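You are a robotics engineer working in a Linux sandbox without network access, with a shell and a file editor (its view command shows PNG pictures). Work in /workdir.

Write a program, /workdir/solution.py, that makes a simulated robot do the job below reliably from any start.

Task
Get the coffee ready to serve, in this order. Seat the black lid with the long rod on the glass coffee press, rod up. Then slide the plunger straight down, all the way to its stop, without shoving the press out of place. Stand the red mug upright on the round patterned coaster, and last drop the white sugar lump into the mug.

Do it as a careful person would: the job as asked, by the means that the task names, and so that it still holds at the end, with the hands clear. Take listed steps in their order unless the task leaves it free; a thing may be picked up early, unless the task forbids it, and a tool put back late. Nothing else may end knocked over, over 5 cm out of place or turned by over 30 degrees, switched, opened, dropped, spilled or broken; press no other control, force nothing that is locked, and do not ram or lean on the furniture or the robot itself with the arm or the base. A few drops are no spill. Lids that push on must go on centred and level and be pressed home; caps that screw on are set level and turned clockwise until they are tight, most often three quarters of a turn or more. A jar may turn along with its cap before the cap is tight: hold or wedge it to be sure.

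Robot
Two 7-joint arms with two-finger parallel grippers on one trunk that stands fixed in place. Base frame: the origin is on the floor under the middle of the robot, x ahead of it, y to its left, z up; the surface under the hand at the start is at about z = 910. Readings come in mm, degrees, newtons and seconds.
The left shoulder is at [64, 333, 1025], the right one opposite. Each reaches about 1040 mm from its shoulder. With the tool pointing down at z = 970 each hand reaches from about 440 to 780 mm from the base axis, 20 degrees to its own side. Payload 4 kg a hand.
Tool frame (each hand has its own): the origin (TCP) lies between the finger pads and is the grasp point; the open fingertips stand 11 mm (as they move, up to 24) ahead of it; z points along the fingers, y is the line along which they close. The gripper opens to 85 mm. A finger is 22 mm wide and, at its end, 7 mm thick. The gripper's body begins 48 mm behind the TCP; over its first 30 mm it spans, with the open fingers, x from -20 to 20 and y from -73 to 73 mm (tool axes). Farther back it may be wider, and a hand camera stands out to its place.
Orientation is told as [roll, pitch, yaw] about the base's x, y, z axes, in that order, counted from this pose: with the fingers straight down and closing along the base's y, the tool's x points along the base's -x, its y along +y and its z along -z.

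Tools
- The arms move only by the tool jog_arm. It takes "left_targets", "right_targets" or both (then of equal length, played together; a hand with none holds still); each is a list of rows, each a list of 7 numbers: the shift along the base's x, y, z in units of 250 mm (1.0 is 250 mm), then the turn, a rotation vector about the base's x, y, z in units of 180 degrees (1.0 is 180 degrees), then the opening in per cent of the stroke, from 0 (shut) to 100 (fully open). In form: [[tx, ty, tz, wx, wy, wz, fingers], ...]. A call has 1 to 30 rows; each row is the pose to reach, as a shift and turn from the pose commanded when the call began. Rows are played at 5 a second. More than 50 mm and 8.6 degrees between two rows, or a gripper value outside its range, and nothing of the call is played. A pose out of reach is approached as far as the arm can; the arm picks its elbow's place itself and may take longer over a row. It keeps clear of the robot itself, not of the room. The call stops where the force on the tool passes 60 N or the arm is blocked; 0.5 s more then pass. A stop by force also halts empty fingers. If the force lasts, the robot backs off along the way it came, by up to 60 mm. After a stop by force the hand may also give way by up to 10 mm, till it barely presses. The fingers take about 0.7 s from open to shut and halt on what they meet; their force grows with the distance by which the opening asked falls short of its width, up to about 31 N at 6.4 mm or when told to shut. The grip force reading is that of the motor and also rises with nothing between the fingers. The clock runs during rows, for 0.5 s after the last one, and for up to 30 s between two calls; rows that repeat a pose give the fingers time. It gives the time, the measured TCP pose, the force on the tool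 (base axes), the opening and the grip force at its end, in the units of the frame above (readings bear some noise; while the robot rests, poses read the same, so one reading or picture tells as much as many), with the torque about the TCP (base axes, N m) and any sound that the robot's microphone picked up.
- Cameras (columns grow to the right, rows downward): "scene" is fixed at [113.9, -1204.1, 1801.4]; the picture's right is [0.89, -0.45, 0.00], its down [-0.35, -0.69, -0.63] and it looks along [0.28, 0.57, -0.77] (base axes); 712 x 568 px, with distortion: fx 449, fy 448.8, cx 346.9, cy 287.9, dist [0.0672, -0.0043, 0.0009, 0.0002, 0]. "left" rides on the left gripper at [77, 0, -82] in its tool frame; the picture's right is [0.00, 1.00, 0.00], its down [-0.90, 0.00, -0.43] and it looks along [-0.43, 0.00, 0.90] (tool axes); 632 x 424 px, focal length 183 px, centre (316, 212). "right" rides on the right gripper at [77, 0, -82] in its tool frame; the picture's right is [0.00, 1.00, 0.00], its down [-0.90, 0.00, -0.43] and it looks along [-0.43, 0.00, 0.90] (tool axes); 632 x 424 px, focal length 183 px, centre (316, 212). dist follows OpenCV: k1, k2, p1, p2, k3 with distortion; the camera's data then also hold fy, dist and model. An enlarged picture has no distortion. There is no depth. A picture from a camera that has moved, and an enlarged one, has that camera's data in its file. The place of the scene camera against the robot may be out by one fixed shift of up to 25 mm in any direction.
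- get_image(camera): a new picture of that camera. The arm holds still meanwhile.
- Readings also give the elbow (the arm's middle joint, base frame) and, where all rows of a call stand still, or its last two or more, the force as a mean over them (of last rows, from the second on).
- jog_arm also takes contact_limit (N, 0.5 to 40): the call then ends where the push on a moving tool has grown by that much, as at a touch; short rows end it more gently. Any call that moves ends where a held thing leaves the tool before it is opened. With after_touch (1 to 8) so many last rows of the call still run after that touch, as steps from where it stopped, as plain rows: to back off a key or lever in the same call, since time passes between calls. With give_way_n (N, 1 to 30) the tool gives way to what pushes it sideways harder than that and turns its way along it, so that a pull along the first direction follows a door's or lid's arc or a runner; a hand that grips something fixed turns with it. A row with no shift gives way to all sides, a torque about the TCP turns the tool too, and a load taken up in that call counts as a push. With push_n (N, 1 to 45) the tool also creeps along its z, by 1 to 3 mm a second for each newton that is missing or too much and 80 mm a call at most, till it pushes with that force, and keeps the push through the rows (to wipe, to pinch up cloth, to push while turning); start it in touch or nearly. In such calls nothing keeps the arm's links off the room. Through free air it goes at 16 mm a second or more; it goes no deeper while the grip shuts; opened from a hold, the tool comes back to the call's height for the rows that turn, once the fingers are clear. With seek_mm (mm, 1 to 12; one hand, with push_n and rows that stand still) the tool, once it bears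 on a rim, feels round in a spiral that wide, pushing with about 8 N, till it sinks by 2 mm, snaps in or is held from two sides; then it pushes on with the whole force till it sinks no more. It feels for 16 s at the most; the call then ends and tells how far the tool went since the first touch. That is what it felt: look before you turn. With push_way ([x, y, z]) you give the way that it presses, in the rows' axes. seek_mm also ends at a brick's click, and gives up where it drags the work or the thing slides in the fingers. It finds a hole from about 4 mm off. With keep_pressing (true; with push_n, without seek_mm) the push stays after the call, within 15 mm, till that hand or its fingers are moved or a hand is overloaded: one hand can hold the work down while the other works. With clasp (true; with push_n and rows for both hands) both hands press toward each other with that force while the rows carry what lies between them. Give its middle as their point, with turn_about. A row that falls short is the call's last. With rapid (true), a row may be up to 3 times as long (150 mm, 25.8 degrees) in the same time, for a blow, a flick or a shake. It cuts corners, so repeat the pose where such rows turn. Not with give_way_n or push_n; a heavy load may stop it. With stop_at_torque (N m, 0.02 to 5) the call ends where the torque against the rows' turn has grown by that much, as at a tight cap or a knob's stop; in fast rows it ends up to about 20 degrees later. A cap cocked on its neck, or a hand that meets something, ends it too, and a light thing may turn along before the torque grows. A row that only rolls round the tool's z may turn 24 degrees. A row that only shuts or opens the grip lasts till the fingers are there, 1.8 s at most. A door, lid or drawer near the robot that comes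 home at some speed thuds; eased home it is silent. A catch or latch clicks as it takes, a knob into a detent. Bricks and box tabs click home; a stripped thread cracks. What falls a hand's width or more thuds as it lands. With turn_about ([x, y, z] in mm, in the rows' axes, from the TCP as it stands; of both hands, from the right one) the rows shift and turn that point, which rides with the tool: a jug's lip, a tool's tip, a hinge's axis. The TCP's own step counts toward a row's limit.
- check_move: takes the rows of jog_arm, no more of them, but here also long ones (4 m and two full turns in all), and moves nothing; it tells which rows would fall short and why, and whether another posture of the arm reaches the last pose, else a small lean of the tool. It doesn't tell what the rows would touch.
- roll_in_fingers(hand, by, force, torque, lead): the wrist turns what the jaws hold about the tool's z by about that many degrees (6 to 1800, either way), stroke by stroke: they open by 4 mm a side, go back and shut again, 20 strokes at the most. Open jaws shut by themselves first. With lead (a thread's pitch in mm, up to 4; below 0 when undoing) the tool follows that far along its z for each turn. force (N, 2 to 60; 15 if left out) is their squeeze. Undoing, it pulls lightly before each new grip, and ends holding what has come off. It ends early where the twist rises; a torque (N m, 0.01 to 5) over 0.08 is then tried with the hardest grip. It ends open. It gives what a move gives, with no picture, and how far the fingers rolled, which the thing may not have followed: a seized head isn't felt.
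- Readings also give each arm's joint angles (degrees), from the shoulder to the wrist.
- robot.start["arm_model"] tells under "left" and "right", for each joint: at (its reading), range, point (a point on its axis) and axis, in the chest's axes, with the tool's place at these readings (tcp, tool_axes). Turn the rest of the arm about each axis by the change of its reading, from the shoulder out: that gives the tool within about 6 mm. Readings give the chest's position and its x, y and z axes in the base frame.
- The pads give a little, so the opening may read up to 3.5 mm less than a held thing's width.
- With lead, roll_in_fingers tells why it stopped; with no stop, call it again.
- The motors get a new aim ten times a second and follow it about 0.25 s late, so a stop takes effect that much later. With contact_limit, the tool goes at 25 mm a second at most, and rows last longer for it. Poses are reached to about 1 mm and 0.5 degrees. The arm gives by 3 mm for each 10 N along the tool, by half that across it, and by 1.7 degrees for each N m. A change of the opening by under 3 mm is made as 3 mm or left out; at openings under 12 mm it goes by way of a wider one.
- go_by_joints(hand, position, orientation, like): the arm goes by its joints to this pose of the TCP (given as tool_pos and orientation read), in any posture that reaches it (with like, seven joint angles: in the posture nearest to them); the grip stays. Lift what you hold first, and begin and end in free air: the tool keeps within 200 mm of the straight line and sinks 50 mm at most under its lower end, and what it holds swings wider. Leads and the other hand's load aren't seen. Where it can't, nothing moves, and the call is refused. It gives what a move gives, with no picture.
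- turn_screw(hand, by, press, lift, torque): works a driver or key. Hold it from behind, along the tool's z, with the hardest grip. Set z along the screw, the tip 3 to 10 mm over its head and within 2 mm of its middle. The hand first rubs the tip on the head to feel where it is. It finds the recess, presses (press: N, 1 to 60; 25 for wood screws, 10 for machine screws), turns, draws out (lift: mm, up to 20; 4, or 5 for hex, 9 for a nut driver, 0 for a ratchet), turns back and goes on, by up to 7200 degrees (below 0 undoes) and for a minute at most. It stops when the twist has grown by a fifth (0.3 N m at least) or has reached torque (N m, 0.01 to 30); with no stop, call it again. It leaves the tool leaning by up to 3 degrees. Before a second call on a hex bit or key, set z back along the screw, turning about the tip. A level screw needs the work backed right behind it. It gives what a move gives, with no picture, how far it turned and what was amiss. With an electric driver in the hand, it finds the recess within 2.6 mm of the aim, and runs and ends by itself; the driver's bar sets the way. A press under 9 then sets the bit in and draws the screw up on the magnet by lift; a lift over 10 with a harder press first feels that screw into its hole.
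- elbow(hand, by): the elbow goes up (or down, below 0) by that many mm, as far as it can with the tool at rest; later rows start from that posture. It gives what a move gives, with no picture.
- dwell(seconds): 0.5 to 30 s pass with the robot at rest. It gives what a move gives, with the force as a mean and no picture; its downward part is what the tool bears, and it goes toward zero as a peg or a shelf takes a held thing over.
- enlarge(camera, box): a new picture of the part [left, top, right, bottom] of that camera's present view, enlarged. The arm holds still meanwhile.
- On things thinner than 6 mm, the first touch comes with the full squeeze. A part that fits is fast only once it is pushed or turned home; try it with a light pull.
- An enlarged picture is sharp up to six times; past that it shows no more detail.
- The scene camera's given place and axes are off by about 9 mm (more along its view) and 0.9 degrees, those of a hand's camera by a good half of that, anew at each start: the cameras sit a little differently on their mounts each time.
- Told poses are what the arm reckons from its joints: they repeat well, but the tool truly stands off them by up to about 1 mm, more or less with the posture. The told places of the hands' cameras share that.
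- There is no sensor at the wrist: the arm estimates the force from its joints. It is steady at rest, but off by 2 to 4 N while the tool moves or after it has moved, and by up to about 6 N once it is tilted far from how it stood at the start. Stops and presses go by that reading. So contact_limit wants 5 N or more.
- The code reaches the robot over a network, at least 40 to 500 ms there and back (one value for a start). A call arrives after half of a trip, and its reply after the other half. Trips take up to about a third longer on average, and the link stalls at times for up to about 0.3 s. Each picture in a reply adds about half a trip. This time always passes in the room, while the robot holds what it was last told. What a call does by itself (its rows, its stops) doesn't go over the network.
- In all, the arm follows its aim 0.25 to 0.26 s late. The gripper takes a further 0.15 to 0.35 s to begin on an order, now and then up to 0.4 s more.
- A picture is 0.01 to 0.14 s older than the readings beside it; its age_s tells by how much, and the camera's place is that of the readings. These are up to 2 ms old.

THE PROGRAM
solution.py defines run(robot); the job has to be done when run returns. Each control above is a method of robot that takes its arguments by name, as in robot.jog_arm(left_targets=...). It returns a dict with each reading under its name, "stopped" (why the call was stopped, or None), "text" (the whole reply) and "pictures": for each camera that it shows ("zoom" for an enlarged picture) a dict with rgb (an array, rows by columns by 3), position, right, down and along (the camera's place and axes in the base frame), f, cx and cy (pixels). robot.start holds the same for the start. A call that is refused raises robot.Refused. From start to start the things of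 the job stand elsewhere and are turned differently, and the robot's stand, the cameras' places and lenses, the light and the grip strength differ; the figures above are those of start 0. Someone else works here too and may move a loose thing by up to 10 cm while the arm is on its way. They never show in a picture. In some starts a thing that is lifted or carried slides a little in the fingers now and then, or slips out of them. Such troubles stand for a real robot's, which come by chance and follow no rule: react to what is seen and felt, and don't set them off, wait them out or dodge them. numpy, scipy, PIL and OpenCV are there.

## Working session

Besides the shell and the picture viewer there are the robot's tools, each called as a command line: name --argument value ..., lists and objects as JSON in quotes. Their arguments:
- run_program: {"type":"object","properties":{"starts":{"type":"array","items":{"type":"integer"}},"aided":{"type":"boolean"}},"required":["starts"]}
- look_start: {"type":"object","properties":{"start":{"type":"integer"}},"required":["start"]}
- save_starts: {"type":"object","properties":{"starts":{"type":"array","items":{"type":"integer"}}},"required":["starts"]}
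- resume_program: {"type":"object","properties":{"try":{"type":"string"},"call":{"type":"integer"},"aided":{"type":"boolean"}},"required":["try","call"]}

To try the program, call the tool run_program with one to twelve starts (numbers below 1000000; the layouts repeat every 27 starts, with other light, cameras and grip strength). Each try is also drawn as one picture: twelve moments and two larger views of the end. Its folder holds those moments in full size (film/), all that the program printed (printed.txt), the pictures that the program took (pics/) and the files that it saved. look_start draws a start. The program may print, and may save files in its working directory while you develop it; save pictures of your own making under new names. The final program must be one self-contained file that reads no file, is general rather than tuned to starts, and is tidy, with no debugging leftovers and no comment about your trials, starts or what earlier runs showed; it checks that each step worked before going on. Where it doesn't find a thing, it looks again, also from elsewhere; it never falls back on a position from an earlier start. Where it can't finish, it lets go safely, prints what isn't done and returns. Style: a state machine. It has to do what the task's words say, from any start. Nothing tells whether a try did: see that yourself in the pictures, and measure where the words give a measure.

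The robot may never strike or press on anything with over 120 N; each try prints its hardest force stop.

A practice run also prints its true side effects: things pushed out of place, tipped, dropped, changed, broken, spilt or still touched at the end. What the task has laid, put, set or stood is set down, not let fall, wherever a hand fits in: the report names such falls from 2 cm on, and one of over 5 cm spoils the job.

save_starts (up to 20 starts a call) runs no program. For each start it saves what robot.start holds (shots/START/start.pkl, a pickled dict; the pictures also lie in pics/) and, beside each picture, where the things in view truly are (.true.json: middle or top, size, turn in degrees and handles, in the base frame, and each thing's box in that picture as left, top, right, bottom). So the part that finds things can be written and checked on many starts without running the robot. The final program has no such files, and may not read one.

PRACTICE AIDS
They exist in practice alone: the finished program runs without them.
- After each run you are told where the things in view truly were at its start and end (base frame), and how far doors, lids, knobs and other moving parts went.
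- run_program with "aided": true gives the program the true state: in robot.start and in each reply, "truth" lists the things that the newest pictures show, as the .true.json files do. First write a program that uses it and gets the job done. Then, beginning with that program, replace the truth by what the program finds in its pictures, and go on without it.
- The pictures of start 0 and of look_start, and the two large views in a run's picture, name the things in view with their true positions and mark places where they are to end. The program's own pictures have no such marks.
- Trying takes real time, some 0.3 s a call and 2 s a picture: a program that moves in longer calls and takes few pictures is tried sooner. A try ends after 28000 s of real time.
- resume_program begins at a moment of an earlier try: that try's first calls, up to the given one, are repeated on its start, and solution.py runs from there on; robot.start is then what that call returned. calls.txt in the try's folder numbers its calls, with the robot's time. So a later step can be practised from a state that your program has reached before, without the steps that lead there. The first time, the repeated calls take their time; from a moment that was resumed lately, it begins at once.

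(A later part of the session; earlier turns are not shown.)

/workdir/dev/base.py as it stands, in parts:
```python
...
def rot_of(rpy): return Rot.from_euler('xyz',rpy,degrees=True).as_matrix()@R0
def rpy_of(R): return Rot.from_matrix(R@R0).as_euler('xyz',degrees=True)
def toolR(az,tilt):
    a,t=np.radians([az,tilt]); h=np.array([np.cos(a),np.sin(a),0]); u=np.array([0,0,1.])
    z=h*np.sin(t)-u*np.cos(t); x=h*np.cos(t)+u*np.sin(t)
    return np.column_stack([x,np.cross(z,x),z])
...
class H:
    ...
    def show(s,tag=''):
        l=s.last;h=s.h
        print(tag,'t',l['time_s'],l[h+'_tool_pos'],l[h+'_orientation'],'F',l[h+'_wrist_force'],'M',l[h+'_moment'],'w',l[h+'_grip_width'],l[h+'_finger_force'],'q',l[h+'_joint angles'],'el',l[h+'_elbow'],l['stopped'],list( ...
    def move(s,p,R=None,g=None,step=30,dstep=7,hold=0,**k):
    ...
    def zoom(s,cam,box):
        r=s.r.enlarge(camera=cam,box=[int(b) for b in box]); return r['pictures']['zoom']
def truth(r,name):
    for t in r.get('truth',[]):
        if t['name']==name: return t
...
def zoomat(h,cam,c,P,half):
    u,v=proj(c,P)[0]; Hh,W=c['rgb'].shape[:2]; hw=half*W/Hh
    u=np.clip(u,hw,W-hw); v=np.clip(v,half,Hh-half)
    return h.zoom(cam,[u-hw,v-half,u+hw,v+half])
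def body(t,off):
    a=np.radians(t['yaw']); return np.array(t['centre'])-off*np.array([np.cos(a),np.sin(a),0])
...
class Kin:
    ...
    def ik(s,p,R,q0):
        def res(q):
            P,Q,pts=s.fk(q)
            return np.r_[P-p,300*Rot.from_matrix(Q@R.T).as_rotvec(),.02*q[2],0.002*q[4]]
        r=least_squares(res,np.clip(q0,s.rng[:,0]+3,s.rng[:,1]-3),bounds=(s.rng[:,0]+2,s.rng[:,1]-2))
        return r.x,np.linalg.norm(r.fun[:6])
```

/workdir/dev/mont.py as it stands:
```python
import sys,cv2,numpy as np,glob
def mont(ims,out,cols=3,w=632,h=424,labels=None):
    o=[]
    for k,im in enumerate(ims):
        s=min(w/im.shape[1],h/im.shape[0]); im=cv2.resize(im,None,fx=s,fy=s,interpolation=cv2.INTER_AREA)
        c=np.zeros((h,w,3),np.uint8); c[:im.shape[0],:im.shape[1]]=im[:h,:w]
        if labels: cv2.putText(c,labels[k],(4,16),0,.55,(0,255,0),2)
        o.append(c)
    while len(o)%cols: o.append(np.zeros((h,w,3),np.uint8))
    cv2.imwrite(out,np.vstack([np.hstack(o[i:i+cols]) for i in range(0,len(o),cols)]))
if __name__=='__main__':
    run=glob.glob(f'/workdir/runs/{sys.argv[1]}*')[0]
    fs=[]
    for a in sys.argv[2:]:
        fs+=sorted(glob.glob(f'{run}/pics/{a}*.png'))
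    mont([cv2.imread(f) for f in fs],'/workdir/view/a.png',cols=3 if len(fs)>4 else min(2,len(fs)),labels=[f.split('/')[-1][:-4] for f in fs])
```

View /workdir/view/a.png

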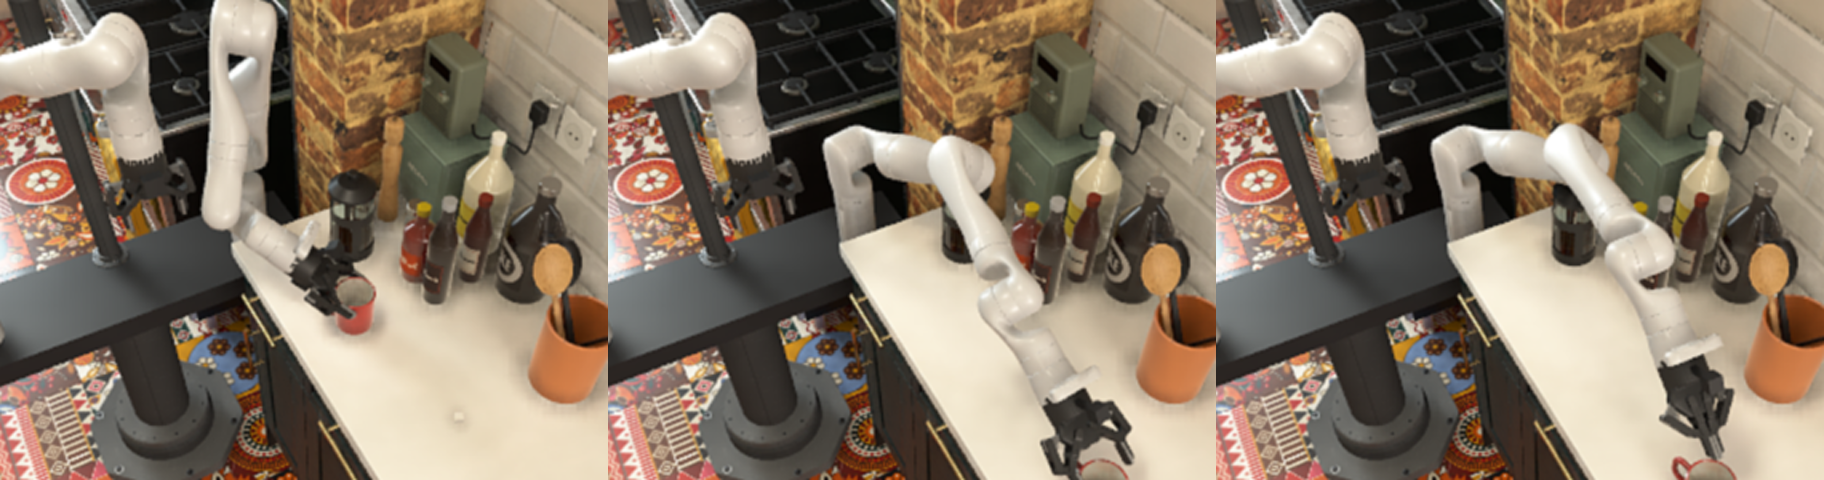

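```bash
cd /workdir; cat > dev/sim_ik.py <<'E'
import re,pickle,sys,numpy as np
sys.path.insert(0,'dev')
from base import *
np.set_printoptions(precision=1,suppress=True,linewidth=200)
def parse(run):
    out=[]
    for l in open(f'runs/{run}/printed.txt'):
        m=re.match(r'(\w*) t [\d.]+ (\[.*?\]) (\[.*?\]) F.* q (\[.*?\]) el (\[.*?\])',l)
        if m: out.append((m[1],*[np.array(eval(m[i])) for i in range(2,6)]))
    return out
def jac(K,q):
    Rs=Rot.from_rotvec(K.ax*np.radians(q-K.at)[:,None]).as_matrix()
    R=np.eye(3); t=np.zeros(3); pts=[];ax=[]
    for i in range(7):
        pts.append(R@K.pt[i]+t); ax.append(R@K.ax[i])
        t=t+R@(K.pt[i]-Rs[i]@K.pt[i]); R=R@Rs[i]
    p=R@K.tcp+t; ax=np.array(ax)
    return p,R@K.R,np.vstack([np.cross(ax,p-np.array(pts)).T/1000,ax.T]),pts
for run,s,hand in(('004_start0',0,'right'),('005_start24',24,'left')):
    K=Kin(pickle.load(open(f'shots/{s}/start.pkl','rb')),hand)
    D=parse(run)
    for a,b in zip(D,D[1:]):
        if b[0]=='gbj' or np.abs(a[3]-b[3]).max()<12: continue
        q=a[3].copy(); p0,R0_,_,_=jac(K,q); p1,R1,_,pts=jac(K,b[3]); w=Rot.from_matrix(R1@R0_.T).as_rotvec()
        for i in range(1,101):
            p,R,J,_=jac(K,q); e=np.r_[(p0+(p1-p0)*i/100-p)/1000,Rot.from_matrix(Rot.from_rotvec(w*i/100).as_matrix()@R0_@R.T).as_rotvec()]
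            q+=np.degrees(np.linalg.pinv(J)@e)
        print(b[3]-a[3],'err',q-b[3],'fk',p1-b[1],'el',pts[3]-b[4])
E
python3 dev/sim_ik.py; python3 dev/mont.py 005 061 064 071 076 079 081 085 087 091
```

```text
[-11.8  18.1 -48.1  -0.3  25.3   9.7 148. ] err [-0.4 -1.7  3.  -0.  -2.1 -1.2  2. ] fk [-0.4  0.2 -0. ] el [-0.2  0.2  0. ]
[ -2.1 -10.3  -8.8  15.9   0.5 -36.2  -4.7] err [ 2.7  3.2 -2.9  0.   4.9  2.8 -3.7] fk [ 0.  -0.4 -0.2] el [-0.1 -0.1 -0.4]
[-26.4  15.3 -33.   17.9   2.4   4.9   2.7] err [ 0.  0. -0.  0.  0.  0. -0.] fk [ 0.3 -0.1  0.1] el [-0.4  0.5  0.6]
[-20.1  -2.6  18.3  -8.9  14.2   3.4 -19.2] err [-0. -0.  0.  0. -0. -0.  0.] fk [ 0.1  0.2 -0.3] el [-0.3 -0.3 -0.4]
[-1.1  3.2  2.7 12.4  3.8 -8.6 -6.8] err [-0.  -0.   0.  -0.  -0.  -0.1  0. ] fk [0.1 0.2 0.3] el [ 0.4  0.4 -0.4]
[  4.8  -8.4  -2.4 -29.6  -7.1  18.8  15.3] err [ 0.3  0.2 -0.2  0.   0.4  0.3 -0.3] fk [-0.4  0.2  0.2] el [ 0.1  0.4 -0.5]
[ 48.6  -8.   15.   -3.6 -13.2  -8.6  11.6] err [-0.1 -0.1  0.2  0.  -0.2 -0.1  0.2] fk [-0.2  0.2  0.3] el [ 0.2  0.3 -0.2]
[  1.2  -1.6  -3.5 -14.1  -3.9  12.7   6. ] err [-0.1 -0.1  0.1 -0.  -0.1 -0.1  0.1] fk [0.2 0.6 0.2] el [-0.1 -0.4 -0.2]
[-10.7 -22.2  16.9  22.1  -2.3  -9.7   2.6] err [-0.5 -0.  -0.3 -0.  -0.2  0.   0.3] fk [-0.2  0.3  0.1] el [ 0.  -0.   0.1]
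[ 24.5  57.1 -20.7 -57.5  18.7   2.5  -9.3] err [ 0.1 -0.1  0.4  0.  -0.3 -0.   0.1] fk [0.2 0.6 0.5] el [0.1 0.2 0.2]
[ -1.4  -0.4   0.7  14.    0.2 -13.2  -2.2] err [-0.2  0.1 -0.4 -0.   0.4  0.  -0.2] fk [ 0.  -0.1 -0.2] el [-0.   0.1 -0.2]
[  9.8  10.9   3.5 -55.2   0.8  41.4   8.7] err [-0.2 -0.3 -1.2  0.9  1.  -0.5 -0.2] fk [ 0.1 -0.1  0.6] el [-0.3  0.3 -0. ]
[-32.6 -64.7  16.4  82.9 -19.2 -17.8   1.9] err [ 0.4 -0.   0.2  0.   0.1 -0.  -0.2] fk [-0.3 -0.3 -0. ] el [-0.5  0.2  0.1]
[  0.4  -1.3   0.   13.5   0.  -12.1   0.1] err [-0.4  0.  -0.2 -0.  -0.2  0.   0.2] fk [-0.1  0.1  0.2] el [0.3 0.5 0.4]
[  0.4   1.6   0.1 -13.3   0.5  12.9  -0.7] err [-0.4  0.  -0.2 -0.  -0.2  0.   0.2] fk [-0.1 -0.2 -0.3] el [-0.4 -0.1  0.6]
[  7.8  30.4 -34.7 -13.   32.3  -1.7 -62.5] err [ 0.1 -0.   0.1  0.  -0.  -0.   0. ] fk [0.2 0.3 0.2] el [-0.   0.6 -0. ]
[ 32.4   0.    6.6  29.6  37.5   2.1 -59.2] err [-10.    1.5 -11.9  -0.3   1.4   2.6  -1.1] fk [0.2 0.4 0.2] el [-0.4 -0.6  0.1]
[  2.8   7.9   1.1   7.5   7.3  -1.9 -15.6] err [-0.3  0.1 -0.4 -0.   0.1  0.1 -0. ] fk [-0.4  0.4  0.2] el [-0.3 -0.6  0.4]
[-16.3  25.3   1.7 -48.2   6.2 -35.8  46.6] err [-0.1  0.  -0.3 -0.   0.2  0.2 -0. ] fk [ 0.1 -0.1  0.8] el [-0.4  0.1  0.5]
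[ -5.8  17.8 -21.5 -32.7 -19.9   4.3  49.8] err [ 0.3 -0.3  1.3  0.  -1.4 -0.5  0.4] fk [0.1 0.7 0. ] el [-0.1 -0.4 -0.2]
[ -4.3 -14.    1.9  17.2  -0.7  -0.3  -8.3] err [-0.4  0.3 -1.1 -0.   1.1  0.5 -0.4] fk [ 0.2 -0.6 -0.2] el [ 0.3 -0.2  0.3]
[-19.5   5.9 -23.9   6.6 -10.6   4.9  34.9] err [ 0.4 -0.7  1.7  0.  -2.1 -0.8  0.9] fk [-0.3 -0.   0.2] el [-0.4 -0.7  0.4]
[  3.7  -3.6  -5.8 -15.7  -5.6  15.7   9. ] err [-0.  0. -0.  0.  0.  0. -0.] fk [-0.1  0.3  0.7] el [-0.6 -0.1 -0.1]
[ 15.2   9.5  13.7 -15.6   6.3  -8.  -11.5] err [-0.2  0.4 -2.1 -0.   2.2  0.5 -0.5] fk [-0.2 -0.1  0. ] el [0.2 0.  0.6]
[ -9.6 -14.3  -6.2  11.   -5.3   5.7  -1.8] err [ 0.1 -0.1  0.5  0.  -0.5 -0.2  0.2] fk [-0.2 -0.4  0.1] el [-0.7 -0.3  0.8]
```

View /workdir/view/a.png

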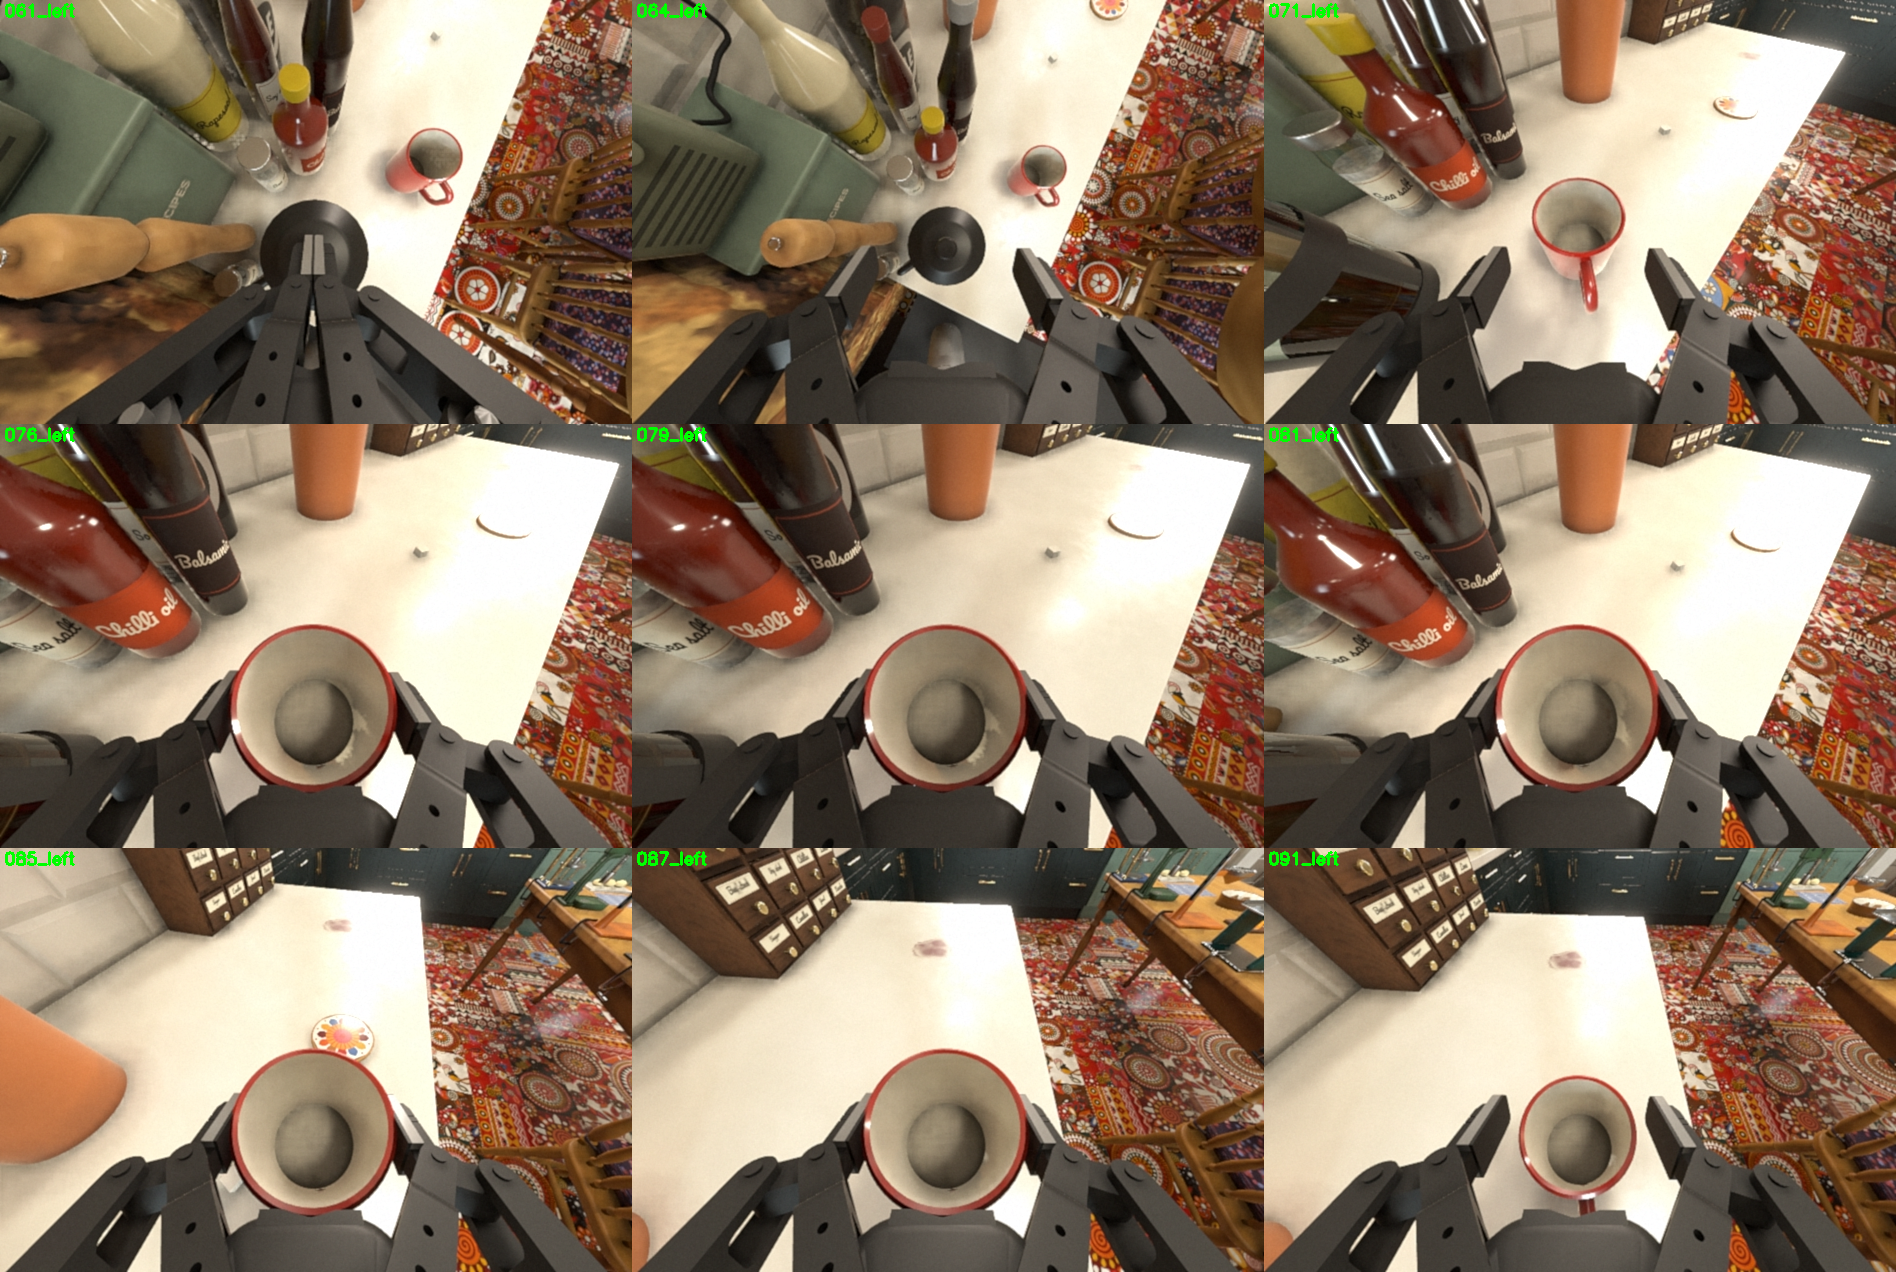

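```bash
cd /workdir; python3 - <<'E'
import pickle,sys,numpy as np
sys.path.insert(0,'dev')
from base import *
np.set_printoptions(precision=2,suppress=True,linewidth=200)
o=[]
for s in range(40):
    d=pickle.load(open(f'shots/{s}/start.pkl','rb'))
    for h in('left','right'):
        c=d['pictures'][h]; R=rot_of(d[h+'_orientation']); p=np.array(d[h+'_tool_pos'])
        C=R.T@np.column_stack([c['right'],c['down'],c['along']])
        o.append([*(R.T@(c['position']-p)),*Rot.from_matrix(C).as_euler('xyz',degrees=True),c['f']])
o=np.array(o); print(o[:6]); print(o.mean(0),o.std(0))
for s in (0,1,2,3,4,15,26): 
    d=pickle.load(open(f'shots/{s}/start.pkl','rb')); print(s,d['left_joint angles'],d['right_joint angles'])
E
cat > dev/e4.py <<'E'
def run(robot):
    s=robot.start; T={}
    for n in ['cafetiere lid','cafetiere','mug','coaster','sugar lump']: T[n]=truth(s,n)
    lid=np.array(T['cafetiere lid']['centre']); press=body(T['cafetiere'],24.5)
    mug=body(T['mug'],19.5); co=np.array(T['coaster']['centre']); su=np.array(T['sugar lump']['centre'])
    hand='right' if lid[1]<0 else 'left'; sg=1 if hand=='left' else -1
    h=H(robot,hand); S=np.array([64,333*sg,1025.]); K=Kin(s,hand); rec=[]
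    sc=s['pictures']['scene']
    az=lambda p: np.degrees(np.arctan2(p[1]-S[1],p[0]-S[0]))
    at=lambda a,r,z: np.array([S[0]+r*np.cos(np.radians(a)),S[1]+r*np.sin(np.radians(a)),z])
    def keep(tag,c):
        c=dict(c); c['tag']=tag; c['p']=h.p; c['R']=h.R; c['w']=h.last[hand+'_grip_width']; rec.append(c); return c
    def pic(tag):
        h.last=robot.get_image(camera=hand) if False else h.last
        return keep(tag,h.pic())
    def gbj(p,R):
        q0=np.array(h.last[hand+'_joint angles']); q0[[2,4,6]]=0; q0[0]=-sg*az(p)
        q,e=K.ik(p,R,q0)
        h.last=robot.go_by_joints(hand=hand,position=p.tolist(),orientation=rpy_of(R).tolist(),like=q.tolist()); h.show('gbj')
    idle=H(robot,'left' if sg<0 else 'right')
    h.last=idle.move([300,-sg*200,1220],step=45)
    a0=az((lid+mug+co)/3)
    h.move(at(a0,400,1225),Rot.from_euler('z',a0-az(h.p),degrees=True).as_matrix()@h.R,step=45)
    gbj(at(a0,400,1225),toolR(a0,25)); h.move(h.p)
    pic('hub')
    for tag,P in (('press',press),('lid',lid),('mug',mug),('sugar',su),('coaster',co)):
        r=np.hypot(*(P-S)[:2])-(60 if tag=='press' else 90); t=30 if r<620 else 45 if r<760 else 60
        z=1200 if r<700 else 1130
        if tag=='sugar' and r>400: z=1130
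        a=az(P); hd=a+(25 if tag=='press' else 0)
        p=P-(60 if tag=='press' else 90)*np.array([np.cos(np.radians(hd)),np.sin(np.radians(hd)),0]); p[2]=z
        if h.p[2]<1190: h.move(at(az(h.p),min(650,np.hypot(*(h.p-S)[:2])),1200),step=45)
        if z<1190: h.move(at(a,min(r,650),1200),toolR(hd,t),step=45)
        h.move(p,toolR(hd,t),hold=1,step=45)
        c=pic(tag)
        if tag in('press','sugar'): keep(tag+'_zoom',zoomat(h,hand,c,P,70 if tag=='press' else 36))
    keep('fl',h.zoom(hand,[60,200,360,424])); keep('fr',h.zoom(hand,[272,200,572,424]))
    h.move(h.p,g=0,hold=4); pic('shut')
    zoomat(h,'scene',sc,h.p-110*h.R[:,2],90)
    pickle.dump(dict(rec=rec,T=T,hand=hand),open('rec.pkl','wb'))
E
cat dev/base.py dev/e4.py > solution.py
```

```text
[[ 75.9    0.16 -80.6  -25.45  -0.02  90.05 182.6 ]
 [ 77.8   -0.6  -81.5  -25.49  -0.    90.09 182.6 ]
 [ 77.2   -0.6  -80.9  -25.39   0.03  90.02 182.6 ]
 [ 76.8    0.57 -81.7  -25.37   0.05  89.96 182.6 ]
 [ 76.76   0.96 -80.64 -25.58  -0.14  90.08 182.6 ]
 [ 76.4   -0.8  -81.6  -25.56  -0.11  90.03 182.6 ]]
[ 76.87   0.01 -81.16 -25.48  -0.01  90.01 182.6 ] [0.64 0.58 0.67 0.07 0.06 0.06 0.  ]
0 [49.9, 25.9, 3.0, 43.4, -1.5, 110.7, 132.2] [-70.2, -14.3, -35.4, 76.7, -9.1, 114.7, -148.2]
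1 [-36.0, -5.3, -6.1, 82.3, -0.6, 103.0, -150.3] [52.7, 31.6, 1.5, 33.7, -0.8, 114.7, 128.2]
2 [39.7, 35.1, -0.5, 27.2, 0.3, 117.4, 140.0] [-38.2, -3.9, -11.7, 80.9, -0.8, 102.9, -153.6]
3 [-6.1, 0.3, 8.5, 77.1, 0.0, 102.6, -165.4] [51.3, 27.8, 3.4, 40.3, -1.8, 112.0, 131.0]
4 [-28.8, -3.2, -5.1, 80.4, -0.3, 102.8, -156.5] [40.2, 35.5, -0.3, 26.7, 0.2, 117.4, 139.6]
15 [-90.5, -18.4, -52.1, 78.2, -15.6, 112.5, -146.4] [51.0, 29.6, 0.1, 37.0, -0.1, 113.2, 128.9]
26 [-65.1, -14.1, -32.5, 78.7, -8.2, 113.0, -149.8] [49.0, 26.2, 0.6, 42.8, -0.3, 110.9, 131.4]
```

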